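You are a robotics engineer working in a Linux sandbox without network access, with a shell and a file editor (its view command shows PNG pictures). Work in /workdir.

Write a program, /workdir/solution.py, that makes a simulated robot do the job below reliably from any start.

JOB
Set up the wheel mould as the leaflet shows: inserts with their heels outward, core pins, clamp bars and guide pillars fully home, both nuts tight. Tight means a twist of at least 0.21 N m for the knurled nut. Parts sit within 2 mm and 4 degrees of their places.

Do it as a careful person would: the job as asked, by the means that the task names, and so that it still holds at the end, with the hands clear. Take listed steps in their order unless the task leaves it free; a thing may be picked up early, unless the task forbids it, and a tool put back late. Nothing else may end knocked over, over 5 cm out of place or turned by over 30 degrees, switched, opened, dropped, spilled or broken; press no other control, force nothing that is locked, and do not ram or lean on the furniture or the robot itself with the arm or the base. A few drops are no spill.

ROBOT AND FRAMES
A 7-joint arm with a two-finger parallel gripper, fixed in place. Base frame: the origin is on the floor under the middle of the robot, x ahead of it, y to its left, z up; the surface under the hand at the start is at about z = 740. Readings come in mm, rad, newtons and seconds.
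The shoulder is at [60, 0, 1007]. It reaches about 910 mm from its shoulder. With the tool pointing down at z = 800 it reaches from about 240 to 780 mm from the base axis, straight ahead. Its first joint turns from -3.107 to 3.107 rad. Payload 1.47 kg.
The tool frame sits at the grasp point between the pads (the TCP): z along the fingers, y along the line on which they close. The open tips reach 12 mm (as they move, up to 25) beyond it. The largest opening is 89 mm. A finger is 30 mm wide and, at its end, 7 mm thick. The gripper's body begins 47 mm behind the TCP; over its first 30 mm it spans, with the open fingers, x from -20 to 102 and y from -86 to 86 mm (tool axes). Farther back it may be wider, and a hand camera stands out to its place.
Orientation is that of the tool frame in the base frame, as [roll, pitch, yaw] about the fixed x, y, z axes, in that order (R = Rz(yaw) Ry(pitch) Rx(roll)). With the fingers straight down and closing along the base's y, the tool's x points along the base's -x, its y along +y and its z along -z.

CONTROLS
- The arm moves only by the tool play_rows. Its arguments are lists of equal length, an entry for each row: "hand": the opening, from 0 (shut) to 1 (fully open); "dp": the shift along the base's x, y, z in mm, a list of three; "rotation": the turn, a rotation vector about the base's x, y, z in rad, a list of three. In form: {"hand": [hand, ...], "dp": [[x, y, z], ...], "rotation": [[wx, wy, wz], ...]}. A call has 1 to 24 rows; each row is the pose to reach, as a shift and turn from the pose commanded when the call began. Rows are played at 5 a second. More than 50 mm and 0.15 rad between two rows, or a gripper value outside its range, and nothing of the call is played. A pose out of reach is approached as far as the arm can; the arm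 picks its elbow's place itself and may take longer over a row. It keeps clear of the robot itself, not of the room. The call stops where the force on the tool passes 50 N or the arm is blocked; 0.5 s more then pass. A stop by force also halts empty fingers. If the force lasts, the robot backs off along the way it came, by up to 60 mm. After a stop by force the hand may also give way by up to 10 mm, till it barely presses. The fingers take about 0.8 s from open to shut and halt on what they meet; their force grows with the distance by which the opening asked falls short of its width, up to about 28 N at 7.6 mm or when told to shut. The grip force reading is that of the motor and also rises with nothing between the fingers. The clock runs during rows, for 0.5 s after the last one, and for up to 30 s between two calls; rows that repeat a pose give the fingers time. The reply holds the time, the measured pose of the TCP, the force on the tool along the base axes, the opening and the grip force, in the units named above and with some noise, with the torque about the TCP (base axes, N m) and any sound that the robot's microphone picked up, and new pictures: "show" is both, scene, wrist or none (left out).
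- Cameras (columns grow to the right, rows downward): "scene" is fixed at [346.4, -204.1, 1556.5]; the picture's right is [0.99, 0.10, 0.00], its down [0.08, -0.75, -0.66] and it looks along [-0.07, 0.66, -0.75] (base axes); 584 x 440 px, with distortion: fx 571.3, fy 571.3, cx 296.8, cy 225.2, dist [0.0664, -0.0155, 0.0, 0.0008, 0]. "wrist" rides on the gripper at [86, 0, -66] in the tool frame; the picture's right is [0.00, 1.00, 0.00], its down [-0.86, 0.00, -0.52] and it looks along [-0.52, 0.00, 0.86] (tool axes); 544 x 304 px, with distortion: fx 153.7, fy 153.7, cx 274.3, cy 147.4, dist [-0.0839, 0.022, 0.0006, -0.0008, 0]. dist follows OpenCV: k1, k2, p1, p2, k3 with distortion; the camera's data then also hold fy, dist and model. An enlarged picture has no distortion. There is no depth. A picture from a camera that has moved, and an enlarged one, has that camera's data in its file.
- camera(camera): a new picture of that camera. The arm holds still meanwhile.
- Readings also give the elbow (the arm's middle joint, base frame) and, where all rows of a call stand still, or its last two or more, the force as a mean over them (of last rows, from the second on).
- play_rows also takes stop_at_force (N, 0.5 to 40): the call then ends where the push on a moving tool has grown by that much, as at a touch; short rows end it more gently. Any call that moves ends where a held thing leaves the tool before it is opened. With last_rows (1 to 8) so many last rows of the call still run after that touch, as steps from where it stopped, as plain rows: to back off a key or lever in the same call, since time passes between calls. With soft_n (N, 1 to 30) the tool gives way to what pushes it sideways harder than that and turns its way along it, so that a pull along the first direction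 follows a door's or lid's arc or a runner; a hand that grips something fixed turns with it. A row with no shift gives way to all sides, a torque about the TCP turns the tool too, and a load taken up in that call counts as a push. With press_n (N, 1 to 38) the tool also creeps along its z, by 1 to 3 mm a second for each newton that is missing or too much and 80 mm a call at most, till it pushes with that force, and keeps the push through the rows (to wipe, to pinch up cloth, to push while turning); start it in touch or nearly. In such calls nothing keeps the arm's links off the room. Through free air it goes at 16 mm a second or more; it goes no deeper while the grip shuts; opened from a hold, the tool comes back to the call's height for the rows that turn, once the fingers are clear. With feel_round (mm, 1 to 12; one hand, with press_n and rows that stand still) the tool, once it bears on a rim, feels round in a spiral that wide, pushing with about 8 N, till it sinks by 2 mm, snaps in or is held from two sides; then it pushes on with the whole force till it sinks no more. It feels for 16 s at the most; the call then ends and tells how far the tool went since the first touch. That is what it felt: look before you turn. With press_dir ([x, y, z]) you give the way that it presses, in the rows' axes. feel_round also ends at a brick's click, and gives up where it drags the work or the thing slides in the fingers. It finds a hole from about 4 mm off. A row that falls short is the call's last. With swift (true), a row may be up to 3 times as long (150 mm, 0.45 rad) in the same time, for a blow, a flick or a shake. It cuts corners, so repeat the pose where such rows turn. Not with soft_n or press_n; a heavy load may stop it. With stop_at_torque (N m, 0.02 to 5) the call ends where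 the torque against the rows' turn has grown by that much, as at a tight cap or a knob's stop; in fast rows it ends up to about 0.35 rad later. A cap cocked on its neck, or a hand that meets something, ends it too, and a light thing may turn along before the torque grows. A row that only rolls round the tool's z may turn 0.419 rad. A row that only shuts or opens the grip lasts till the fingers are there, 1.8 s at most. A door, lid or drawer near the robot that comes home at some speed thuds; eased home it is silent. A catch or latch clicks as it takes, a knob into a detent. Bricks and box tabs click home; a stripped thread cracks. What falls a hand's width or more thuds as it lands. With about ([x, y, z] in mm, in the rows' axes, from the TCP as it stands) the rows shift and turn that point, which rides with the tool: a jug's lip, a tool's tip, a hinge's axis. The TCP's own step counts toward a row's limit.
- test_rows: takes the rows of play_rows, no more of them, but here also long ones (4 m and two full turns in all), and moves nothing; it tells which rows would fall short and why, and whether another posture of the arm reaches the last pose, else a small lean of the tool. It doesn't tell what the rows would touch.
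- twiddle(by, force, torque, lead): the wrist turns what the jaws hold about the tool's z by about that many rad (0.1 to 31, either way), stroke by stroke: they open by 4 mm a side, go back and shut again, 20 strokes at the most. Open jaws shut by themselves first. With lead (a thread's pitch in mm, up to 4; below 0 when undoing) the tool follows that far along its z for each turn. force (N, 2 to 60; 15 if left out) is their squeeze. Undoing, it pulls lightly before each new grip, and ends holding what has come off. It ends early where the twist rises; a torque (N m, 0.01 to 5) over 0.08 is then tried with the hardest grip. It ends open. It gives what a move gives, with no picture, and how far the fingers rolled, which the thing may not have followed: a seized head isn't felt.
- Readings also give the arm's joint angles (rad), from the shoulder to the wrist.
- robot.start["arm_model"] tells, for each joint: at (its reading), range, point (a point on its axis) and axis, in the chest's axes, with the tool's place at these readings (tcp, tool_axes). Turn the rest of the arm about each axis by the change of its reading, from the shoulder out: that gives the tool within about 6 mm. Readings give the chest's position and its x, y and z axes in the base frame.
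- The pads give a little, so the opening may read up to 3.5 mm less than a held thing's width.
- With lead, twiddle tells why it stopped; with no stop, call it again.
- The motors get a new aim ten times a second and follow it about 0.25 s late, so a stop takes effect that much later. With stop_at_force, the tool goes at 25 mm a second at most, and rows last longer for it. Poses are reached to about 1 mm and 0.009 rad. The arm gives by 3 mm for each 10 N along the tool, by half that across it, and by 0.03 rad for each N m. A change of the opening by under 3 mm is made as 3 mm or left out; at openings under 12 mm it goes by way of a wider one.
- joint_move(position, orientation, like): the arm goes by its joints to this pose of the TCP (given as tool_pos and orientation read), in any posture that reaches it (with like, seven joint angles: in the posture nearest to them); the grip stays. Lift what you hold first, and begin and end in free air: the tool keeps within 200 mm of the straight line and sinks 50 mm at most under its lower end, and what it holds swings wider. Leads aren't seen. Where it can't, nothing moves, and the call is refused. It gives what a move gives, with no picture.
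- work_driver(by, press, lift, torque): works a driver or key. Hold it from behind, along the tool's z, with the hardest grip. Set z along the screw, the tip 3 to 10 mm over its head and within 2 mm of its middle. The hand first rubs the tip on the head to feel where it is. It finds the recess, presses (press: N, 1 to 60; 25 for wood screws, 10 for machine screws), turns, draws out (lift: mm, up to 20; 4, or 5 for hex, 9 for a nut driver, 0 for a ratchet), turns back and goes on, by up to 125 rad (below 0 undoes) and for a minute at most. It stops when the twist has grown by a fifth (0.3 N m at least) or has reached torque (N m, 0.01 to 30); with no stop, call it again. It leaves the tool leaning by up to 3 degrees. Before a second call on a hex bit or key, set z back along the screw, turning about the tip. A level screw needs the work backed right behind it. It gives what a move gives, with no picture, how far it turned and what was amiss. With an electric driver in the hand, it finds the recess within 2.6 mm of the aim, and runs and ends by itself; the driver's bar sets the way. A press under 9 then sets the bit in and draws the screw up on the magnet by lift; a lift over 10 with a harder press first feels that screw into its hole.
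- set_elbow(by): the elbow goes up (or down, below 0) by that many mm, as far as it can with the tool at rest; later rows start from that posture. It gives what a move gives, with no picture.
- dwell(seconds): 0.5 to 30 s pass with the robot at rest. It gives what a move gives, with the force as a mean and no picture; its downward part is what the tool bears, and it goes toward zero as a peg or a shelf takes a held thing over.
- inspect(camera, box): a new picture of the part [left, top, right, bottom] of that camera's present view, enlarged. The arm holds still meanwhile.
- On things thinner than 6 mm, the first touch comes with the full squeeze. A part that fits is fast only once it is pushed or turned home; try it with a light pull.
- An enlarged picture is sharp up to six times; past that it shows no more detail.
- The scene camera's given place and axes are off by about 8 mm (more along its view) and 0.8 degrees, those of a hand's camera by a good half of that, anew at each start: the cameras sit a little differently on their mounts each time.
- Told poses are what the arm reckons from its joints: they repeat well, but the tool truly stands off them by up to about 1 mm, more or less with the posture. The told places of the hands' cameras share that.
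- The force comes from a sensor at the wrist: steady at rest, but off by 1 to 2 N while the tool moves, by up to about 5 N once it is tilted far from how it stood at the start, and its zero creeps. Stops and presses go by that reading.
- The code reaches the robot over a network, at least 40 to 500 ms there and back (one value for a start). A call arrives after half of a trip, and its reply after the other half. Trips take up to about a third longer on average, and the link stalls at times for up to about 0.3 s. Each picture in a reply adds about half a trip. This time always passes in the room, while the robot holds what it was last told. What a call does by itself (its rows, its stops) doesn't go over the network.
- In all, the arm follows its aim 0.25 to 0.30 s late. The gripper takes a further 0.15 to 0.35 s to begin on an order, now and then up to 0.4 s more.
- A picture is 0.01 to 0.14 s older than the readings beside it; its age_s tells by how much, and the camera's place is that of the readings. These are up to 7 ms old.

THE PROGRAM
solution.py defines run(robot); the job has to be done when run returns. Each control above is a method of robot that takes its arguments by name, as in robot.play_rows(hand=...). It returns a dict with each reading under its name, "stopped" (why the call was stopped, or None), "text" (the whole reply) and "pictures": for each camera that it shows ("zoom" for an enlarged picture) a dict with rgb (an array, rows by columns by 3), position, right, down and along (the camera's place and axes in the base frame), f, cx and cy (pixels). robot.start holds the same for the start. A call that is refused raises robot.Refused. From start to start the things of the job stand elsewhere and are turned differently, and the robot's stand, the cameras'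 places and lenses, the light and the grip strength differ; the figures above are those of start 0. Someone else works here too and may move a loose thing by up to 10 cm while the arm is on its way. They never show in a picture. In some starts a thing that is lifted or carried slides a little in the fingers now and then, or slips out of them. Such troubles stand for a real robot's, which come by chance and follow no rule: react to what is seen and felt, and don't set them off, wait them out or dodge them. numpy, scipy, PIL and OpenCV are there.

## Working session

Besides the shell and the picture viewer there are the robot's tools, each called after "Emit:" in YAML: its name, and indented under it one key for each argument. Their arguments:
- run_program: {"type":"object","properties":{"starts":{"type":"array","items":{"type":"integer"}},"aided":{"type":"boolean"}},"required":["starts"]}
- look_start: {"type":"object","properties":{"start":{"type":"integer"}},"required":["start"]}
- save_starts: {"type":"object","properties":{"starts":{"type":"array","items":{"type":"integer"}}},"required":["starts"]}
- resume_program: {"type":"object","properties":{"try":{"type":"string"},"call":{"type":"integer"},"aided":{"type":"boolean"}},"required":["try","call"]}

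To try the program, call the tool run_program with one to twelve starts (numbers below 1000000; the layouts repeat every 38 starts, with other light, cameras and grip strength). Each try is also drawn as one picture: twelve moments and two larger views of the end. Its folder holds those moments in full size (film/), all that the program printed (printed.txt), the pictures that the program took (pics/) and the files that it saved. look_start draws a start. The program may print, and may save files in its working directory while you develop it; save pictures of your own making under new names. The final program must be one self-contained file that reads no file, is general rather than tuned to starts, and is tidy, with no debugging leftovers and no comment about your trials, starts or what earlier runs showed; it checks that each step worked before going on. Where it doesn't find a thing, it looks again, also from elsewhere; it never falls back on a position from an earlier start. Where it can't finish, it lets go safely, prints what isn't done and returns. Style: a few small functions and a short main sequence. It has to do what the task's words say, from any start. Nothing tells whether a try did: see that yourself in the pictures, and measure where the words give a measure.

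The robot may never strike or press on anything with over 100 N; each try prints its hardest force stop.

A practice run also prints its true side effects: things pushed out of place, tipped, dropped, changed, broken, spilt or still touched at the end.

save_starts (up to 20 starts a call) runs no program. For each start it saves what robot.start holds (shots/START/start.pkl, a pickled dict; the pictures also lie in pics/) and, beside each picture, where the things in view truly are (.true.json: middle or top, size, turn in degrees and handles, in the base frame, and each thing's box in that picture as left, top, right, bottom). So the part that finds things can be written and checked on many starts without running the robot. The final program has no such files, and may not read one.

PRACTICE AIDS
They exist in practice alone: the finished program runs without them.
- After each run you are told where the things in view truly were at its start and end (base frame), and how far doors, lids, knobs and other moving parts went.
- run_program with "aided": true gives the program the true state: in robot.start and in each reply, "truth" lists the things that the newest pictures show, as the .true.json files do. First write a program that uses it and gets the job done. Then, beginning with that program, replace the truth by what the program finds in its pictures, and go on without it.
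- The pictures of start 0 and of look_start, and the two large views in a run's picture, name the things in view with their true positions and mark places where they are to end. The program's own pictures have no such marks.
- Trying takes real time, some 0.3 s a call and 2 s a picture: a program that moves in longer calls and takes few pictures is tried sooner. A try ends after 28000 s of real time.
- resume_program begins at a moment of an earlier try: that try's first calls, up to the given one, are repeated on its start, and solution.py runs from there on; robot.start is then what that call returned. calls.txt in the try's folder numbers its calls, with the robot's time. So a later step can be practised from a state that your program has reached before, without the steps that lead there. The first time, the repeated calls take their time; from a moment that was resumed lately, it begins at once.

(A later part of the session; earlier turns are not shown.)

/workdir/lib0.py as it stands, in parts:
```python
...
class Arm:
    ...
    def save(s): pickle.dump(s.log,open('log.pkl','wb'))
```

```bash
cd /workdir && cat src/c_arm.py src/e_plan.py
```

```text
# ---------------------------------------------------------------- moving

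class Trouble(Exception):
    """A step did not work."""


class Cramped(Trouble):
    """The arm has come too near the robot's body."""


def setbacks(robot):
    """The errors that a step may end in; ValueError stands for a picture that makes no sense."""
    return Trouble, ValueError, robot.Refused


def tool_at(x, y, z, heading, lean=0.0):
    """The tool pointing down with the camera toward `heading`; a lean raises the camera."""
    return flat(x, y, z, heading) @ frame(turn=(PI, 0, 0)) @ frame(turn=(0, lean, 0))


def lean_of(pose):
    return np.arccos(np.clip(-pose[2, 2], -1, 1))


def bearing(pose):
    return np.arctan2(pose[1, 3] - SHOULDER[1], pose[0, 3] - SHOULDER[0])


def roll_of(pose):
    """The last joint's turn: 0 with the camera away from the robot, which it cannot face."""
    return wrap(yaw_of(pose) - PI - bearing(pose))


def wrist_of(pose):
    """From the shoulder to the wrist: along the tool's z (real) and across it (imaginary)."""
    offset = pose[:3, 3] - SHOULDER
    along = offset @ pose[:3, 2]
    return complex(along - 247, np.sqrt(offset @ offset - along ** 2) - 76)


def reachable(pose):
    """Whether the arm gets there with its elbow up, its wrist bent and no joint at its end."""
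    wrist = wrist_of(pose)
    span = abs(wrist)
    if not (185 if lean_of(pose) < 0.1 else 230) < span < FULL_SPAN:
        return False
    forearm = np.arccos((FOREARM ** 2 + span ** 2 - UPPER_ARM ** 2) / (2 * FOREARM * span)) + 0.22
    return np.angle(wrist) - forearm > 0.2 and abs(roll_of(pose)) < 2.85


def drawn_in(pose, by):
    """The pose, moved toward the robot, but no nearer than the arm can work."""
    outward = np.array([np.cos(bearing(pose)), np.sin(bearing(pose)), 0])
    return frame(-outward * min(by, (pose[:3, 3] - SHOULDER) @ outward - 270)) @ pose


def within_reach(pose):
    longest = 76 + np.sqrt(615 ** 2 - (pose[2, 3] + 247 - SHOULDER[2]) ** 2)
    return drawn_in(pose, max(0, norm(pose[:2, 3] - SHOULDER[:2]) - longest))


def plumb(pose):
    """The pose without its lean, drawn in as far as that needs."""
    return within_reach(tool_at(*pose[:3, 3], yaw_of(pose) + PI))


class Arm:
    def __init__(self, robot):
        self.robot, self.state = robot, robot.start
        self.aim, self.opening = self.pose, robot.start["opening"]
        self.lens = robot.start["pictures"]["wrist"]
        self.camera = inv(self.pose) @ View(self.lens).told
        self.mount = np.eye(4)

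    @property
    def pose(self):
        turn = Rotation.from_euler("xyz", self.state["orientation"]).as_rotvec()
        return frame(self.state["tool_pos"], turn)

    def rows(self, poses):
        return dict(hand=[float(np.clip(self.opening / FULL_OPENING, 0, 1))] * len(poses),
                    dp=[(pose[:3, 3] - self.aim[:3, 3]).tolist() for pose in poses],
                    rotation=[rotvec(pose @ inv(self.aim)).tolist() for pose in poses])

    def play(self, poses, **options):
        """Plays poses as rows; tells why the call stopped, if it did."""
        self.state = self.robot.play_rows(**self.rows(poses), **options)
        self.aim, load = poses[-1], self.state["contact_force"][2]
        if self.state["stopped"] or "press_n" in options:
            self.aim = raised(self.pose, -0.35 * max(0, load - 2))
        elif load < 4:
            error = inv(self.aim) @ self.pose
            share = 0.4 if norm(error[:3, 3]) < 1.2 else 1.0
            self.aim = self.aim @ frame(share * error[:3, 3], share * rotvec(error))
        return self.state["stopped"]

    def path(self, start, goal, step):
        """Poses on the straight way to the goal, turning as the last joint allows."""
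        roll = roll_of(start)
        if start is self.aim:
            roll = wrap(roll + self.state["joint angles"][6]) - self.state["joint angles"][6]
        turn = roll_of(goal) - roll + wrap(bearing(goal) - bearing(start))
        rest = rotvec(inv(start) @ flat(0, 0, 0, -turn) @ goal)
        shift = goal[:3, 3] - start[:3, 3]
        count = int(1.3 * max(norm(shift) / step, (abs(turn) + norm(rest)) / 0.145)) + 1
        shares = np.arange(1, count + 1) / count
        shares -= 0.29 * np.sin(2 * PI * shares) / (2 * PI)
        poses = [flat(0, 0, 0, turn * s) @ start @ frame(turn=rest * s) for s in shares]
        for pose, s in zip(poses, shares):
            pose[:3, 3] = start[:3, 3] + shift * s
        return poses

    def move(self, *goals, step=45, **options):
        for goal in goals:
            poses = self.path(self.aim, goal, step) + [goal] * 2 * (goal is goals[-1])
            for first in range(0, len(poses), 24):
                if stopped := self.play(poses[first:first + 24], **options):
                    return stopped
        return None

    def go(self, *goals):
        for way in (goals, goals[-1:]):
            if stopped := self.move(*way):
                raise (Cramped if "robot's body" in stopped else Trouble)(f"the arm was {stopped.split(';')[0]}")
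            if norm(self.pose[:3, 3] - goals[-1][:3, 3]) < 3 and norm(rotvec(inv(self.pose) @ goals[-1])) < 0.05:
                return
        raise Trouble("the arm fell short of its aim")

    def raise_elbow(self):
        """Keeps the elbow up and the wrist unflipped, and so the joints away from their ends."""
        if 0.6 < abs(self.state["joint angles"][2]) < 1.4:
            self.state = self.robot.set_elbow(by=200)
            LOG('elbow', self.state["joint angles"][2])
        _, _, swivel, _, twist, bend, _ = self.state["joint angles"]
        if abs(swivel) > 1.1 or abs(twist) > 2 or bend < 0:
            self.unwind()

    def unwind(self):
        """Takes the plain posture in free air near the robot, and comes back."""
        here = self.aim
        clear = at_height(drawn_in(here, norm(here[:2, 3] - SHOULDER[:2]) - 400), TABLE + 250)
        if not reachable(clear):
            clear = plumb(clear)
        self.move(at_height(here, clear[2, 3]), clear)
        with suppress(self.robot.Refused):
            self.state = self.robot.joint_move(
                position=clear[:3, 3].tolist(),
                orientation=Rotation.from_matrix(clear[:3, :3]).as_euler("xyz").tolist(),
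                like=[bearing(clear), -0.3, 0, 2.1, 0, 1.2, -roll_of(clear)])
        LOG('joint_move', np.array(self.state['joint angles']))
        self.aim = self.pose
        self.go(at_height(here, clear[2, 3]), here)

    def close_in(self, goal):
        """Goes down the last 6 mm to the goal in steps that each mend the error left."""
        for height in (4.5, 3, 1.5, 0):
            self.aim = self.pose
            self.go(raised(goal, height))
        self.aim = self.pose

    def grip(self, opening):
        self.opening = opening
        self.play([self.aim] * 2)

    def touch(self, depth, force=4):
        """Goes down by at most `depth`; tells whether something was met."""
        return bool(self.move(raised(self.aim, -depth), step=2.5, stop_at_force=force))

    def look(self, points=None):
        """A wrist picture, enlarged so that it just takes in the points."""
        blind = moved(self.pose, hand_solids(self.state["opening"])[3:])
        if points is None:
            return View(self.robot.camera(camera="wrist")["pictures"]["wrist"], self.mount, blind)
        whole = View(self.lens)
        whole.pose = self.pose @ self.camera @ self.mount
        pixels = whole.project(np.asarray(points))
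        half = np.maximum(np.ptp(pixels, axis=0) / whole.size, 1 / 6).max().clip(0, 1) * whole.size / 2
        middle = ((pixels.min(0) + pixels.max(0)) / 2).clip(half, whole.size - half)
        box = np.concatenate([middle - half, middle + half]).round().astype(int).tolist()
        return View(self.robot.inspect(camera="wrist", box=box)["pictures"]["zoom"], self.mount, blind)


# ---------------------------------------------------------------- planning

SLACK = 7.0         # by which the open fingers are wider than the part
RIGHTING = 0.96     # the hand's largest lean at the bench top; the rest of a right angle is its least


@dataclass(eq=False)
class Grasp:
    thing: Thing
    hold: np.ndarray        # the part's pose in the tool's frame
    width: float
    direct: bool            # whether the part can go into its seat, or be stood up, like this
    cost: float             # how much less secure it is than the plain grasp

    @property
    def tool(self):
        return self.thing.pose @ inv(self.hold)

    @property
    def opening(self):
        return self.width + (2 * SLACK if self.thing.kind in LYING else SLACK)

    @property
    def hang(self):
        """How far the part, or else the hand, reaches below the TCP."""
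        return max(30, self.tool[2, 3] - self.thing.bounds(0)[:, 2].min())

    def room(self, solids, tool=None):
        """How far the open hand stays from the solids."""
        tool = self.tool if tool is None else tool
        near = [solid for solid in solids if distance([solid], tool[:3, 3]) < 190]
        return distance(near, apply(tool, skin(hand_solids(self.opening)))).min()


def grips(kind):
    """Where the fingers can close on a part: place and heading, width, and the lean that leads straight on."""
    if kind is INSERT:
        return [(flat(0, 0, 0, k * PI / 2), kind.width, None if k % 2 else 0) for k in range(4)]
    if kind is BAR:
        return [(flat(-2.85, 0, 0, turn), kind.width, 0) for turn in (PI / 2, -PI / 2)]
    if not kind.period:
        return [(flat(0, 0, 0, k * PI / 12), kind.width, 0) for k in range(24)]
    found = [(flat(0, y, 0, turn), np.ptp(kind.edges[:, 0]), None) for y in (0, 10, -10) for turn in (PI / 2, -PI / 2)]
    for turn, lean in product((0, PI), (RIGHTING, RIGHTING - PI / 2)):
        place = flat(0, 0, 0, turn) @ flat(-np.sign(lean) * kind.setback, 0, 0)
        if any(lean_of(inv(pose) @ place @ tool_at(0, 0, 0, 0, lean)) < RIGHTING + 0.01 for _, pose in kind.better):
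            found.append((place, kind.width, lean))
    return found


def grasps(thing):
    """All ways to take a part from above; a leaning hand reaches farther, or nearer."""
    kind = thing.kind
    for place, width, straight in grips(kind):
        floor = min(kind.height - 2, 10.5 if straight is None else 99)
        for lean in {straight or 0, 0, 0.2, 0.35, 0.5, 0.65, 0.8, 0.92, -0.25}:
            depth = min(kind.depth + 8 * abs(lean), floor - (15 - 13 * abs(lean)) * abs(np.sin(lean)))
            tool = place @ tool_at(0, 0, -depth, 0, lean) @ flat(13 * lean, 0, -tip_length(width))
            cost = 0 if lean == straight else 5 * abs(lean) + 2 * (straight is None)
            if reachable(thing.pose @ tool):
                yield Grasp(thing, inv(tool), width, lean == straight, cost)


def goals(bench, grasp):
    """The vacant seats that the hand can serve with this grasp, with their merits."""
    kind = grasp.thing.kind
    near = bench.leaflet + [solid for thing in bench.loose if thing is not grasp.thing for solid in thing.solids()]
    for index, turn in product(bench.vacant(kind), [0] if kind.period else np.arange(12) * PI / 6):
        seat = kind.seats[index] @ flat(0, 0, 0, turn)
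        tool = bench.bolster.pose @ seat @ inv(grasp.hold)
        if reachable(tool) and reachable(at_height(tool, LOOKOUT)):
            yield min(grasp.room(near, tool), 15) - abs(abs(roll_of(tool)) - 1), index, seat


def is_direct(bench, grasp):
    return grasp.direct and (
        grasp.thing.kind not in (INSERT, BAR) or any(goal[0] > 0 for goal in goals(bench, grasp)))


def merit(bench, grasp):
    """A grasp is good if it has room, is secure and leads straight on."""
    gap = grasp.room(bench.solids(but=grasp.thing))
    return (min(gap, 10) - 10 * (gap < 1.5) + 8 * is_direct(bench, grasp)
            - 6 * bench.exposed(grasp.tool) - grasp.cost - 0.5 * abs(roll_of(grasp.tool)))


def best_grasp(bench, things):
    options = [grasp for thing in things for grasp in grasps(thing)]
    if not options:
        bench.doubt(things[0], "is out of reach")
    return max(options, key=lambda grasp: merit(bench, grasp))


def straddles(bench, cloud):
    """Merits, tool poses and openings with which the fingers close on a cloud of points and on nothing known."""
    middle, lowest = cloud.mean(0), max(TABLE + 3, cloud[:, 2].min() - 3)
    near = [solid for solid in bench.solids() if distance([solid], middle) < 150]
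    for heading, aside, height in product(np.arange(24) * PI / 12, (0, -6, 6, -12, 12), range(0, 28, 3)):
        tips = tool_at(*middle[:2], lowest + height, heading) @ flat(aside, 0, 0)
        x, y, beyond = apply(inv(tips), cloud).T
        tool, opening = raised(tips, tip_length(0)), 2 * np.percentile(abs(y), 95) + 2 * SLACK
        caught = ((abs(x) < 13) & (beyond < -2)).sum()
        if caught and opening < 75 and reachable(tool):
            swept = hand_solids(opening) + [block(-15, 15, -opening / 2, opening / 2, 0, tip_length(0))]
            if (gap := distance(near, apply(tool, skin(swept))).min()) > 1:
                yield caught * min(gap, 3) / opening ** 2, tool, opening


def clearings(bench):
    """The emptiest spots between the places where things have been seen on the bench."""
    spots = level_grid(bench.bolster.pose[:2, 3], 320, TABLE + 8, 10).reshape(-1, 3)
    reach = norm((spots - SHOULDER)[:, :2], axis=1)
    spots = spots[bench.inland(spots, 25).all(1) & (reach > 340) & (reach < 620)]
    free = distance(bench.solids(), spots)
    for _ in range(20):
        spot = spots[free.argmax()]
        free[norm(spots - spot, axis=1) < 55] = 0
        yield spot[:2]


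def turned_up(grasp):
    """The grasp of a fallen part as it is to be set down; an upturned pin is first laid on its side."""
    thing = grasp.thing
    if thing.kind is UPTURNED:
        return replace(grasp, hold=inv(tool_at(0, 0, 11, 0, RIGHTING)))
    kind, pose = min(thing.kind.better, key=lambda better: lean_of(inv(grasp.hold @ better[1])))
    return replace(grasp, thing=Thing(kind, thing.pose @ pose), hold=grasp.hold @ pose)


def free_place(bench, grasp):
    """A pose on the bench at which the held part can be set down and taken better."""
    kind, solids, places = grasp.thing.kind, bench.solids(), []
    for (rank, spot), turn in product(enumerate(clearings(bench)), np.arange(12) * PI / 6):
        if rank > 6 and any(easy for easy, _, _ in places):
            break
        there = Thing(kind, flat(*spot, TABLE + kind.height, turn))
        tool = there.pose @ inv(grasp.hold)
        gap = min(grasp.room(solids, tool), distance(solids, skin(there.solids())).min(), 25)
        if gap > 3 and reachable(tool):
            later = max(merit(bench, again) for again in grasps(there)) if kind.period else 0
            easy = abs(roll_of(tool)) < (2.6 if lean_of(tool) < 0.1 else 1.7)
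            places.append((easy, 0.5 * gap + later - abs(roll_of(tool)) - 20 * bench.exposed(tool), there.pose))
    return max(places, key=lambda place: place[:2])[2] if places else None


def setting_down(bench, grasp):
    """The grasp, moved to a free place; a fallen part is turned up if there is room for that."""
    turning = grasp.direct and grasp.thing.kind.upright
    for way in [turned_up(grasp), grasp] if turning else [grasp]:
        if (pose := free_place(bench, way)) is not None:
            return replace(way, thing=Thing(way.thing.kind, pose))
    raise Trouble("there is no free place on the bench")
```

```bash
cd /workdir && cat src/f_job.py; ls runs/033_start27/pics | tail -8; cat ed.py; cat b.sh
```

```text
# ---------------------------------------------------------------- handling

def sight(bench, thing):
    """Finds a loose part anew in a close picture; one that only the survey shows may rest on another thing."""
    kind, others = thing.kind, bench.solids(but=thing)
    if kind in LYING:
        view = bench.arm.look(thing.bounds(25))
        seen = lying_in(view, bench.tint, thing.pose[:2, 3], 70, bench.bolster.solids())
        found = min((one for one in seen if one.kind is kind), default=Thing(kind, thing.pose, 0),
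                    key=lambda one: apart(one.pose, thing.pose))
    else:
        view = bench.arm.look(thing.bounds(12))
        found = best_twin(thing, view, others)
        if not confirmed(found, view) and thing.among(bench.doubted):
            perched = fit(kind, raised(thing.pose, 5), [view, *bench.views], (5, 5, 5, 0, 0, 0), others, (7, *CLOSE))
            found = best_twin(perched, view, others)
    LOG('sight', found.score, found.pose[:2, 3] - thing.pose[:2, 3], wrap(yaw_of(found.pose) - yaw_of(thing.pose)))
    if not confirmed(found, view):
        bench.doubt(thing)
    thing.pose = found.pose


def choose(bench, kind):
    """Goes over the part to take next, which may be one that is in the way, and plans its grasp."""
    if not bench.waiting(kind):
        raise Trouble(f"no {kind.name} is to be seen")
    standing = [thing for thing in bench.waiting(kind) if thing.kind is kind]
    grasp = best_grasp(bench, standing or bench.waiting(kind))
    in_the_way = [thing for thing in bench.loose
                  if thing is not grasp.thing and thing.kind is not HOLDER and grasp.room(thing.solids()) < 1]
    if in_the_way:
        grasp = best_grasp(bench, in_the_way)
    bench.arm.grip(grasp.opening)
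    bench.travel(at_height(grasp.tool, LOOKOUT))
    sight(bench, grasp.thing)
    bench.check_around(grasp.thing)
    return best_grasp(bench, [grasp.thing])


def take(bench, grasp):
    arm, thing = bench.arm, grasp.thing
    arm.grip(grasp.opening)
    bench.travel(raised(grasp.tool, thing.kind.depth + 30))
    if thing.kind not in LYING:
        sight(bench, thing)
    if norm(rotvec(inv(arm.aim) @ grasp.tool)) > 0.3:
        raise Trouble(f"the {thing.kind.name} has turned")
    arm.go(raised(grasp.tool, thing.kind.depth + 12))
    arm.move(grasp.tool, step=4, stop_at_force=6)
    if arm.pose[2, 3] > grasp.tool[2, 3] + 2.5:
        bench.felt += fingertips(raised(arm.pose, -4), grasp.opening)
        raise Trouble(f"the fingers met something beside the {thing.kind.name}")
    arm.grip(0)
    if abs(arm.state["opening"] - grasp.width) > 3:
        arm.grip(grasp.opening)
        raise Trouble(f"the fingers missed the {thing.kind.name}")
    centred = grasp.hold[1, 3]
    grasp.hold = inv(arm.pose) @ thing.pose
    grasp.hold[1, 3] = centred
    bench.loose.remove(thing)
    bench.held, bench.felt = grasp, []


def check_hold(bench, grasp):
    """Measures how the part lies in the fingers, as it may have slid; tells whether that worked."""
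    arm, kind = bench.arm, grasp.thing.kind
    held = Thing(kind, arm.pose @ grasp.hold)
    view = arm.look(held.bounds(12))
    for slid in (0, 5, 10):
        found = fit(kind, raised(held.pose, -slid), [view], (3, 3, 3, 0.05, 0.05, 0.03), reaches=CLOSE)
        hold = inv(arm.pose) @ found.pose
        LOG('hand', kind.name, found.score, hold[:3, 3] - grasp.hold[:3, 3], np.degrees(rotvec(hold @ inv(grasp.hold))), arm.state['opening'])
        if found.score > 0.7 and confirmed(found, view) and abs(arm.state["opening"] - grasp.width) < 3:
            if norm(rotvec(hold @ inv(grasp.hold))) < 0.03:
                hold[:3, :3] = grasp.hold[:3, :3]
            grasp.hold = hold
            return True
    return False


def let_go(bench):
    if bench.held:
        bench.arm.grip(bench.held.opening)
        bench.held = None


def set_aside(bench, held):
    """Puts the held part on a free spot."""
    arm, kind, grasp = bench.arm, held.thing.kind, setting_down(bench, held)
    LOG('aside', (inv(bench.bolster.pose) @ grasp.thing.pose)[:2, 3], roll_of(grasp.tool), lean_of(grasp.tool))
    bench.travel(raised(grasp.tool, 30), grasp.hang)
    if not kind.upright:
        check_hold(bench, grasp)
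    arm.go(raised(grasp.tool, 14))
    met = arm.touch(22, force=5)
    LOG('set', met, arm.pose[2, 3] - grasp.tool[2, 3])
    if not met or arm.pose[2, 3] > grasp.tool[2, 3] + 10:
        bench.felt += grasp.thing.solids()
        raise Trouble(f"the {kind.name} does not meet the bench where it should")
    arm.go(arm.pose)
    let_go(bench)
    bench.loose.append(grasp.thing)
    arm.go(at_height(arm.aim, CLEAR + 40))


def lower(bench, grasp, goal):
    """Lowers the held part to the goal, feeling for the way where it bears on a rim."""
    arm, tool = bench.arm, goal @ inv(grasp.hold)

    def left():
        return (arm.pose @ grasp.hold)[2, 3] - goal[2, 3]

    for force in (6, 10, 10, 10, 10):
        arm.move(raised(tool, -1.5), step=2, stop_at_force=force)
        LOG('down', bool(arm.state['stopped']), (inv(tool) @ arm.pose)[:3, 3] * (1, 1, -1))
        if left() > 2 and not check_hold(bench, grasp):
            break
        if left() <= 2:
            return
        arm.play([arm.aim] * 4, press_n=12, feel_round=3)
        LOG('feel', (arm.state['stopped'] or '')[16:60], (inv(tool) @ arm.pose)[:3, 3] * (1, 1, -1), arm.state['contact_force'])
        arm.move(arm.pose)
        tool = raised(arm.pose, -left())
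    raise Trouble(f"the {grasp.thing.kind.name} does not go in")


def tighten(arm, seat):
    """Runs the nut between the fingers down its stud until the twist is well above the one asked."""
    def twiddle(by, torque):
        arm.state = arm.robot.twiddle(by=by, force=20, torque=torque, lead=1.25)
        arm.aim, arm.opening = arm.pose, arm.state["opening"]
        LOG('twiddle', arm.state['stopped'], arm.state['fingers rolled'], arm.pose[:3, 3] - seat[:3, 3])
        return "torque asked" in (arm.state["stopped"] or "")

    lowest = seat[2, 3] + tip_length(NUT.width) - NUT.depth + 2
    for _ in range(5):
        if twiddle(31, 0.25) and (twiddle(1, 0.31) or twiddle(1, 0.25)):
            return
        arm.go(tool_at(*seat[:2, 3], max(arm.aim[2, 3], lowest), yaw_of(arm.aim) + PI))
    raise Trouble("the nut does not get tight")


def press_home(bench, kind, top):
    """Pushes on a part's top with shut fingers."""
    arm = bench.arm
    x, y, z = apply(top, (0, 25 * (kind is BAR), 0))
    arm.grip(0)
    arm.go(tool_at(x, y, z + tip_length(0) + 22, yaw_of(arm.aim) + PI))
    arm.touch(30, force=20)
    arm.go(at_height(arm.aim, z + tip_length(0) + 40))
    arm.grip(kind.width + SLACK)


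def finish(bench, kind, index):
    """Gets the part that stands in its seat between the fingers fully home, and checks that it is."""
    arm, seat = bench.arm, bench.seat(kind, index).pose
    if kind is NUT:
        tighten(arm, seat)
    arm.go(raised(arm.aim, 45))
    proud = bench.proud(kind, index)
    if proud is not None and proud > 3.5 and kind is not NUT:
        press_home(bench, kind, seat)
        proud = bench.proud(kind, index)
    if proud is None or proud > 4:
        raise Trouble(f"the {kind.name} is not home")
    bench.filled.append((kind, index))


def install(bench, grasp):
    arm, kind = bench.arm, grasp.thing.kind
    options = list(goals(bench, grasp))
    if not options:
        raise Trouble(f"the seat of the {kind.name} is out of reach")
    _, index, seat = max(options, key=lambda goal: goal[0])

    def tool(height):
        return raised(bench.bolster.pose @ seat @ inv(grasp.hold), height)

    def line_up():
        if not check_hold(bench, grasp):
            raise Trouble(f"the {kind.name} has slipped")
        bench.check_bolster(moved(arm.pose @ grasp.hold, kind.solids))

    bench.travel(at_height(tool(0), CLEAR + grasp.hang), grasp.hang)
    line_up()
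    arm.go(at_height(tool(0), arm.aim[2, 3]), tool(kind.entry + 10))
    line_up()
    arm.close_in(tool(kind.entry + 2))
    LOG('over', (inv(tool(kind.entry + 2)) @ arm.pose)[:3, 3] * (1, 1, -1), np.degrees(rotvec(inv(tool(0)) @ arm.pose)))
    lower(bench, grasp, raised(bench.bolster.pose @ seat, 8 if kind in (BAR, NUT) else 0))
    if kind is not NUT:
        let_go(bench)
    bench.held = None
    finish(bench, kind, index)


def free_hand(bench):
    if bench.held:
        bench.arm.grip(0)
        if bench.arm.state["opening"] > 4:
            set_aside(bench, bench.held)
    let_go(bench)
    bench.arm.go(at_height(bench.arm.aim, max(LOOKOUT, bench.arm.aim[2, 3])))


def dislodge(bench, cloud):
    """Takes a part, marked by a cloud of points, just as it rests, and lays it on a free spot."""
    arm, options = bench.arm, list(straddles(bench, cloud))
    if not options:
        LOG('straddle none')
        bench.felt = []
        return
    _, tool, opening = max(options, key=lambda option: option[0])
    arm.grip(opening)
    bench.travel(raised(tool, 50))
    arm.move(tool, step=4, stop_at_force=6)
    arm.grip(0)
    LOG('straddle', tool[:3, 3], opening, arm.pose[2, 3], arm.state['opening'])
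    if arm.state["opening"] > 4 and not arm.move(raised(arm.aim, 30), step=4, stop_at_force=15):
        bench.felt, spot = [], flat(*next(clearings(bench)), 0)
        bench.travel(tool_at(*spot[:2, 3], TABLE + 100, bearing(spot)), 80)
        arm.touch(80)
    else:
        bench.felt += fingertips(tool, opening)
    arm.grip(opening)
    arm.go(at_height(arm.aim, LOOKOUT))
    bench.survey()


def recover(bench, kind):
    """Sets down what is held and looks over the bench anew; a missing part may be in a seat, or astray."""
    free_hand(bench)
    bench.survey()
    for index in bench.vacant(kind):
        if bench.lacks(kind):
            x, y, z = bench.seat(kind, index).pose[:3, 3]
            tool = tool_at(x, y, z + 60, bearing(bench.bolster.pose))
            bench.arm.grip(kind.width + SLACK)
            bench.travel(tool)
            if (proud := bench.proud(kind, index)) is not None:
                if kind is NUT:
                    bench.arm.touch(60 - proud - tip_length(kind.width) + kind.depth - 1.5)
                finish(bench, kind, index)
    if bench.lacks(kind) and (cloud := bench.stray(kind)) is not None:
        dislodge(bench, cloud)


def handle(bench, kind):
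    """Fits the next part; one that cannot go straight in is set aside, to be taken anew."""
    grasp = choose(bench, kind)
    straight = grasp.thing.kind is kind and is_direct(bench, grasp)
    LOG('GRASP', grasp.thing.kind.name, merit(bench, grasp), straight, grasp.thing.pose[:2, 3], roll_of(grasp.tool), lean_of(grasp.tool), grasp.room(bench.solids(but=grasp.thing)))
    if grasp.room(bench.solids(but=grasp.thing)) < 0:
        bench.loose.remove(grasp.thing)
        dislodge(bench, skin(grasp.thing.solids()))
    else:
        take(bench, grasp)
        (install if straight else set_aside)(bench, grasp)


def fit_all(bench, kind):
    """Fills all seats of a kind."""
    trouble = None
    bench.memorize()
    for _ in range(2 * len(kind.seats) + 24):
        try:
            if trouble:
                recover(bench, kind)
                trouble = None
            elif bench.vacant(kind):
                handle(bench, kind)
        except setbacks(bench.arm.robot) as error:
            trouble = error
            LOG('TROUBLE', error, bench.arm.state['opening'])
    if bench.vacant(kind):
        raise Trouble(trouble or f"no way was found to fit the {kind.name}")


def withdraw(bench):
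    """Leaves the hand empty and clear; what finds no free place is let go where it first touches."""
    try:
        free_hand(bench)
    except setbacks(bench.arm.robot):
        if bench.held:
            bench.arm.touch(200, force=5)
            let_go(bench)
        bench.arm.move(raised(bench.arm.aim, 80))


def run(robot):
    bench = None
    try:
        bench = Bench(Arm(robot))
        LOG(bench.bolster.score, bench.bolster.pose[:2, 3], bench.arm.mount[:3, 3], rotvec(bench.arm.mount) * 1000)
        for kind in STEPS:
            fit_all(bench, kind)
        print("The wheel mould is set up.")
    except setbacks(robot) as trouble:
        missing = {kind.name: len(bench.vacant(kind) if bench else kind.seats) for kind in STEPS}
        print(f"Stopped, as {trouble}. Not fitted:",
              ", ".join(f"{count} x {name}" for name, count in missing.items() if count))
    if bench:
        withdraw(bench)
740_zoom.json
740_zoom.png
743_zoom.json
743_zoom.png
744_zoom.json
744_zoom.png
752_zoom.json
752_zoom.png
def sub(p,*pairs):
    s=open('src/'+p).read()
    for a,b in pairs:
        if isinstance(a,tuple): a=s[s.index(a[0]):s.index(a[1])]
        assert s.count(a)==1,(p,a,s.count(a))
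        s=s.replace(a,b)
    open('src/'+p,'w').write(s)
cd /workdir && cat src/*.py dev.py > solution.py && python3 -m py_compile solution.py && wc -l solution.py
```

```bash
cd /workdir && ls runs/033_start27/pics | tail -20 | tr '\n' ' '; tail -22 runs/033_start27/calls.txt; python3 - <<'E'
from PIL import Image
import glob
fs=sorted(glob.glob('runs/033_start27/pics/*_zoom.png'),key=lambda f:int(f.split('/')[-1].split('_')[0]))[-6:]
W=Image.new('RGB',(544*3,304*2))
for i,f in enumerate(fs):
    im=Image.open(f).resize((544,304)); W.paste(im,(544*(i%3),304*(i//3)))
W.save('v/a.png'); print(fs)
E
```

```text
718_zoom.json 718_zoom.png 726_zoom.json 726_zoom.png 729_zoom.json 729_zoom.png 730_zoom.json 730_zoom.png 733_zoom.json 733_zoom.png 739_zoom.json 739_zoom.png 740_zoom.json 740_zoom.png 743_zoom.json 743_zoom.png 744_zoom.json 744_zoom.png 752_zoom.json 752_zoom.png 675 1459.2 s play_rows
676 1459.7 s inspect
677 1461.3 s play_rows
678 1464.9 s play_rows
679 1466.9 s play_rows
680 1468.7 s play_rows
681 1472.3 s play_rows
682 1472.6 s inspect
683 1473.0 s inspect
684 1474.1 s play_rows
685 1475.8 s play_rows
686 1476.1 s inspect
687 1476.5 s inspect
688 1478.0 s play_rows
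689 1479.4 s play_rows
690 1480.9 s play_rows
691 1482.4 s play_rows
692 1487.2 s play_rows
693 1489.6 s play_rows
694 1491.2 s play_rows
695 1491.5 s inspect
696 1493.3 s play_rows
['runs/033_start27/pics/733_zoom.png', 'runs/033_start27/pics/739_zoom.png', 'runs/033_start27/pics/740_zoom.png', 'runs/033_start27/pics/743_zoom.png', 'runs/033_start27/pics/744_zoom.png', 'runs/033_start27/pics/752_zoom.png']
```

```bash
cd /workdir && cat src/a_shapes.py; cat dev.py
```

```text
"""Sets up the wheel mould: inserts, core pins, clamp bars, nuts, guide pillars.

Lengths are in mm and poses are 4 x 4 matrices in the base frame. A part's own
frame has its origin on its top face, on the axis of its hole, with z up.
"""
from contextlib import suppress
from dataclasses import dataclass, replace
from itertools import combinations, cycle, product

import cv2
import numpy as np
from numpy.linalg import inv, norm
from scipy import ndimage
from scipy.optimize import least_squares
from scipy.spatial import Delaunay
from scipy.spatial.transform import Rotation

PI = np.pi
TABLE = 740.0       # height of the bench top
CLEAR = 824.0       # height at which a thing passes over all parts
LOOKOUT = 900.0     # height of the TCP for a look at a part and its neighbours


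# ---------------------------------------------------------------- geometry

def frame(at=(0, 0, 0), turn=(0, 0, 0)):
    pose = np.eye(4)
    pose[:3, :3] = Rotation.from_rotvec(turn).as_matrix()
    pose[:3, 3] = at
    return pose


def flat(x, y, z, yaw=0.0):
    return frame((x, y, z), (0, 0, yaw))


def raised(pose, by):
    return flat(0, 0, by) @ pose


def at_height(pose, z):
    return raised(pose, z - pose[2, 3])


def apply(pose, points):
    return np.asarray(points, float) @ pose[:3, :3].T + pose[:3, 3]


def rotvec(pose):
    return Rotation.from_matrix(pose[:3, :3]).as_rotvec()


def yaw_of(pose):
    return np.arctan2(-pose[0, 1], pose[1, 1])


def apart(a, b):
    return norm(a[:2, 3] - b[:2, 3])


def wrap(angle):
    return (angle + PI) % (2 * PI) - PI


def around(pose, x, y, z=(0,)):
    """The corners of a box about a pose."""
    return apply(pose, [(a, b, c) for a in (-x, x) for b in (-y, y) for c in z])


def line(a, b, step=2.5):
    """Edge samples: rows of point and tangent."""
    a, b = np.array(a, float), np.array(b, float)
    count = max(2, int(norm(b - a) / step))
    share = (np.arange(count)[:, None] + 1) / (count + 1)
    return np.hstack([a + (b - a) * share, np.tile((b - a) / norm(b - a), (count, 1))])


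def chain(corners, z, step=2.5):
    return np.vstack([line((*a, z), (*b, z), step) for a, b in zip(corners, corners[1:])])


def rect(x0, x1, y0, y1, z, step=2.5):
    return chain([(x0, y0), (x1, y0), (x1, y1), (x0, y1), (x0, y0)], z, step)


def ring(x, y, z, radius, count=24):
    t = np.arange(count) * 2 * PI / count
    cos, sin, nil = np.cos(t), np.sin(t), np.zeros(count)
    return np.stack([x + radius * cos, y + radius * sin, z + nil, -sin, cos, nil], 1)


def block(x0, x1, y0, y1, z0, z1, corner=0.0):
    """A solid: its pose, its half sizes and the radius of its upright corners."""
    low, high = np.array([x0, y0, z0], float), np.array([x1, y1, z1], float)
    return frame((low + high) / 2), abs(high - low) / 2, corner


def post(x, y, radius, z0, z1):
    return block(x - radius, x + radius, y - radius, y + radius, z0, z1, radius)


def moved(pose, solids):
    return [(pose @ at, half, corner) for at, half, corner in solids]


def distance(solids, points):
    """Signed distance from each point to the nearest solid."""
    nearest = np.full(points.shape[:-1], 1e3)
    for at, half, corner in solids:
        out = abs((points - at[:3, 3]) @ at[:3, :3]) - half + (corner, corner, 0)
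        x, y, z = out[..., 0], out[..., 1], out[..., 2]
        side = np.hypot(x.clip(0), y.clip(0)) + np.maximum(x, y).clip(None, 0) - corner
        nearest = np.minimum(
            nearest, np.hypot(side.clip(0), z.clip(0)) + np.maximum(side, z).clip(None, 0))
    return nearest


def skin(solids):
    """Points spread over the faces of block-shaped solids."""
    points = []
    for at, half, _ in solids:
        step = max(6, half.min() / 1.5)
        axes = [np.linspace(-h, h, int(2 * h / step) + 2) for h in half]
        grid = np.stack(np.meshgrid(*axes), -1).reshape(-1, 3)
        points.append(apply(at, grid[(abs(grid) >= half - 1e-6).any(1)]))
    return np.vstack(points)


# ---------------------------------------------------------------- the things

@dataclass(eq=False)
class Kind:
    name: str
    height: float
    edges: np.ndarray       # those at z = 0 outline the top face
    solids: list
    patch: np.ndarray = None  # points of the top face at which the colour is read
    colour: callable = None   # test of red, green and blue, relative to the bench top
    period: float = 0.0     # turn after which the top face looks alike; 0 if round
    grain: float = 1.0      # mm per pixel of the search
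    rough: float = 0.3      # by which its edges may stray from those listed
    width: float = 0.0      # between the fingers
    depth: float = 0.0      # of the fingertips below the top face
    seats: tuple = ()       # poses in the bolster's frame
    entry: float = 0.0      # height over its seat at which the part first meets it
    twins: tuple = (np.eye(4),)     # turns after which its outline is the same
    mark: np.ndarray = None   # points of a dark mark that tells the twins apart
    upright: "Kind" = None    # for a part that has fallen, what it is when it stands right
    better: tuple = ()      # the kinds that it becomes by a turn about y, each with its pose
    setback: float = 7.0    # of the fingers from its middle, to keep them off the bench after that turn

    @property
    def part(self):
        return self.upright or self


def both_ends(*seats):
    return tuple(flat(0, 0, 0, turn) @ seat for seat in seats for turn in (0, PI))


def bolster_edges():
    edges = [rect(-99.9, 99.9, -61.7, 61.7, 0, 5), rect(-7.7, 7.7, -44.9, 44.9, 12.8, 5),
             ring(0, 0, 12.8, 4.4, 12)]
    for s in (1, -1):
        edges += [ring(85.1 * s, 44.2 * s, 0, 7.95), ring(60 * s, 0, 26.7, 2.85, 10)]
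        edges += [chain([(10 * s, 8.4 * t), (50.5 * s, 8.4 * t), (50.5 * s, 45.6 * t),
                         (10 * s, 45.6 * t)], 0, 4) for t in (1, -1)]
    return np.vstack(edges)


def insert_edges():
    h = 17.75
    return np.vstack(
        [rect(-h, h, -h, h, 0), ring(0, 0, 0, 14.1, 36), ring(0, 0, -4.7, 4.05, 12),
         line((-17.5, 1.25, 0), (-14.3, 1.25, 0), 1), line((-17.5, -1.25, 0), (-14.3, -1.25, 0), 1),
         chain([(h, -h), (23.8, -h), (23.8, h), (h, h)], -12), rect(-h, 23.8, -h, h, -26, 5)])


def on_its_side(kind, *ends):
    """A fallen pin or pillar; the origin is at its middle, and x points to its foot."""
    half, radius = kind.height / 2, kind.width / 2
    tops = [frame((-end * half, 0, 0), (0, -end * PI / 2, 0)) for end in ends]
    return Kind(f"fallen {kind.name}", radius, rect(-half, half, -radius, radius, 0), moved(tops[0], kind.solids),
                period=2 * PI, width=kind.width, depth=8, upright=kind, better=[(kind, top) for top in tops])


def insert_wireframe():
    profile = [(-18, -24.3), (-18, 0), (18, 0), (18, -12), (24, -12), (24, -24.3)]
    edges = [ring(0, 0, 0, 14.1, 36), rect(-16.8, 22.8, -16.8, 16.8, -26)]
    for (x, z), (next_x, next_z) in zip(profile, profile[1:] + profile[:1]):
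        edges += [line((x, -18, z), (x, 18, z))]
        edges += [line((x, y, z), (next_x, y, next_z)) for y in (-18, 18)]
    return np.vstack(edges)


def nut_wireframe():
    return np.vstack([ring(0, 0, z, radius, int(3 * radius))
                      for z, radius in [(-0.3, 13.6), (-8.7, 13.6), (-14, 8.2), (0, 4.2), (-14, 4.2)]])


def tumbled(kind, yaw, pitch, by_way_of=None, **more):
    """An insert or a nut on another face; the origin is at the middle of the top of its bounding box."""
    turn = frame(turn=(0, pitch, 0)) @ flat(0, 0, 0, yaw)
    points, tangents = np.hsplit(insert_wireframe() if kind is INSERT else nut_wireframe(), 2)
    size = np.ptp(apply(turn, points), axis=0)
    rest = frame(size * (0.5, 0.5, 0) - apply(turn, points).max(0)) @ turn
    better = (by_way_of, rest @ inv(by_way_of.better[0][1])) if by_way_of else (kind, rest)
    return Kind(f"tumbled {kind.name}", size[2], np.hstack([apply(rest, points), apply(turn, tangents)]).round(3),
                moved(rest, kind.solids), ring(0, 0, 0, 8), kind.colour, period=2 * PI, grain=1.6, rough=0.5,
                width=size[1], depth=max(10, size[2] - 10), upright=kind, better=[better], **more)


def turns(count):
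    return tuple(flat(0, 0, 0, 2 * PI * k / count) for k in range(count))


def brass(r, g, b):
    return (b < 0.64 * g) & (r < 1.5 * g)


def copper(r, g, b):
    return r > 1.08 * g and 0.55 * g < b < 0.95 * g


def steel(r, g, b):
    return g > 0.45 and r < 1.15 * g and b > 1.03 * g


BOLSTER = Kind(
    "bolster", 27.2, bolster_edges(),
    [block(-100, 100, -61.7, 61.7, -27.2, 0), block(-7.7, 7.7, -45, 45, 0, 12.8),
     post(60, 0, 4, 0, 26.7), post(-60, 0, 4, 0, 26.7), post(60, -38, 3, 0, 9.5),
     post(-60, 38, 3, 0, 9.5)],
    rect(-90, 90, -55, 55, 0, 20), lambda r, g, b: g > 0.25 and b > g, period=PI, grain=2.5)
HOLDER = Kind(
    "pin holder", 20, np.vstack([rect(-36, 36, -36, 36, 0, 4)] + [
        ring(x, y, 0, 4.6, 12) for x in (-18, 18) for y in (-18, 18)]),
    [block(-36, 36, -36, 36, -20, 0)],
    ring(0, 0, 0, 10), lambda r, g, b: r > 1.15 * g > 1.2 * b, period=PI / 2, grain=2)
LEAFLET = Kind("leaflet", 0, rect(-210, 210, 0, 297, 0, 10), [block(-230, 230, 0, 305, -240, 0)])
INSERT = Kind(
    "insert", 26, insert_edges(),
    [block(-17.75, 17.75, -17.75, 17.75, -26, 0), block(17, 23.8, -17.75, 17.75, -26, -12)],
    ring(0, 0, 0, 16), copper, period=PI / 2, grain=1.2,
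    width=35.6, depth=10, seats=both_ends(flat(26.1, 27, 12.8), flat(26.1, -27, 12.8)), entry=26,
    twins=turns(4), mark=line((-17, 0, 0), (-15, 0, 0), 0.6))
PIN = Kind(
    "core pin", 30, ring(0, 0, 0, 6.03, 40),
    [post(0, 0, 7, -15, 0), post(0, 0, 4, -30, -15)],
    ring(0, 0, 0, 3), steel, grain=0.7,
    width=14, depth=8, seats=both_ends(flat(26.1, 27, 23.2), flat(26.1, -27, 23.2)), entry=15)
BAR = Kind(
    "clamp bar", 12, np.vstack([rect(-15.5, 9.8, -49.8, 49.8, 0, 4), ring(0, 0, 0, 4.7),
                                ring(0, -38, 0, 3.45, 20)]),
    [block(-15.5, 9.8, -49.8, 49.8, -12, 0)],
    rect(-11, -7, -40, 40, 0, 10), lambda r, g, b: g < 0.7 and b > 1.03 * g, period=2 * PI,
    grain=1.6, width=25.4, depth=6, seats=both_ends(flat(60, 0, 12.8)), entry=26,
    twins=(np.eye(4), flat(-5.7, 0, 0, PI)))
NUT = Kind(
    "knurled nut", 14, np.vstack([ring(0, 0, 0, 13.3, 41), ring(0, 0, 0, 4.15, 30)]),
    [post(0, 0, 13.6, -9, 0), post(0, 0, 8.2, -14, -9)],
    ring(0, 0, 0, 9), brass, grain=1,
    width=27.3, depth=9, seats=both_ends(flat(60, 0, 26.8)), entry=14)
PILLAR = Kind(
    "guide pillar", 70, ring(0, 0, 0, 6.8, 40),
    [post(0, 0, 8, -70, 0)],
    ring(0, 0, 0, 3.5), steel, grain=0.7,
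    width=16, depth=22, seats=both_ends(flat(85.1, 44.2, 46.9)), entry=23)
STEPS = (INSERT, PIN, BAR, NUT, PILLAR)
LYING = (on_its_side(PIN, 1), on_its_side(PILLAR, 1, -1))
HEEL_UP = tumbled(INSERT, 0, -PI / 2)
ON_ITS_RIM = tumbled(NUT, 0, PI / 2, twins=turns(24))
TUMBLED = (HEEL_UP, tumbled(INSERT, PI / 2, PI / 2), tumbled(INSERT, -PI / 2, PI / 2), tumbled(INSERT, 0, PI, HEEL_UP),
           ON_ITS_RIM, tumbled(NUT, 0, PI, ON_ITS_RIM, setback=-3))
UPTURNED = Kind(
    "upturned core pin", 15, np.vstack([ring(0, 0, 0, 6.9, 40), ring(0, 0, 15, 3.2, 24)]),
    [post(0, 0, 7, -15, 0), post(0, 0, 4, 0, 15)],
    ring(0, 0, 0, 5.4), steel, grain=0.7, width=14, depth=8, upright=PIN)


@dataclass(eq=False)
class Thing:
    kind: Kind
    pose: np.ndarray
    score: float = 1.0      # share of its edges that the pictures bear out

    def solids(self):
        return moved(self.pose, self.kind.solids)

    def among(self, things):
        return any(other.kind is self.kind and apart(other.pose, self.pose) < 5 for other in things)

    def bounds(self, margin=8):
        return around(self.pose, *abs(self.kind.edges[:, :2]).max(0) + margin, z=(0, -self.kind.height))


SHOULDER = np.array([60.0, 0.0, 1007.0])
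UPPER_ARM, FOREARM, FULL_SPAN = 297.7, 351.2, 632.0
FULL_OPENING = 88.8


def tip_length(opening):
    """How far the fingertips reach beyond the TCP; the fingers swing on 55 mm links."""
    return np.sqrt(55 ** 2 - (opening / 2 - 8.9) ** 2) - 30.6


def hand_solids(opening):
    tip, gap = tip_length(opening), opening / 2
    solids = [block(-40, 40, -60, 60, -150, -77), block(70, 104, -20, 20, -85, -47),
              block(-80, -40, -25, 25, -150, -90), block(-22, 31, -50, 50, -77, -47)]
    for s in (1, -1):
        solids += [block(-15, 15, s * gap, s * (gap + 7), tip - 8, tip),
                   block(-15, 15, s * gap, s * (gap + 12.5), tip - 43, tip - 8),
                   block(-23, 23, s * gap, s * (gap + 24), tip - 55, tip - 43),
                   block(-23, 23, s * min(gap, 20), s * max(gap + 44, 58), -77, tip - 55)]
    return solids


def fingertips(tool, opening):
    return moved(tool, hand_solids(opening)[4::4])


import pickle as _pk, time as _time, traceback as _tb
np.set_printoptions(precision=2, suppress=True, linewidth=200)
_LOG = open('log.txt', 'w')
def LOG(*a):
    print('[%d]' % (len(REC.log) - 1), *[round(float(x), 2) if isinstance(x, (float, np.floating)) else x for x in a], file=_LOG, flush=True)
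class _Rec:
    def __init__(s, r): s._r = r; s.log = [('start', {}, r.start)]; s.start = r.start; s.Refused = r.Refused
    def __getattr__(s, n):
        def f(**k):
            o = getattr(s._r, n)(**k); s.log.append((n, k, o))
            if o.get('stopped') and 'stop_at_force' not in k: LOG('STOP', n, o['stopped'])
            if o.get('sound'): LOG('SOUND', o['sound'])
            return o
        return f
_run = run
def run(robot):
    global REC
    REC = _Rec(robot); t0 = _time.time()
    try: _run(REC)
    except Exception: LOG(_tb.format_exc()); print(_tb.format_exc()[-90:])
    finally:
        import cv2
        for n, k, o in REC.log:
            for p in o.get('pictures', {}).values(): p['rgb'] = cv2.imencode('.png', p['rgb'])[1]
        _pk.dump(REC.log, open('log.pkl', 'wb')); print('real', round(_time.time() - t0), 'calls', len(REC.log))
```

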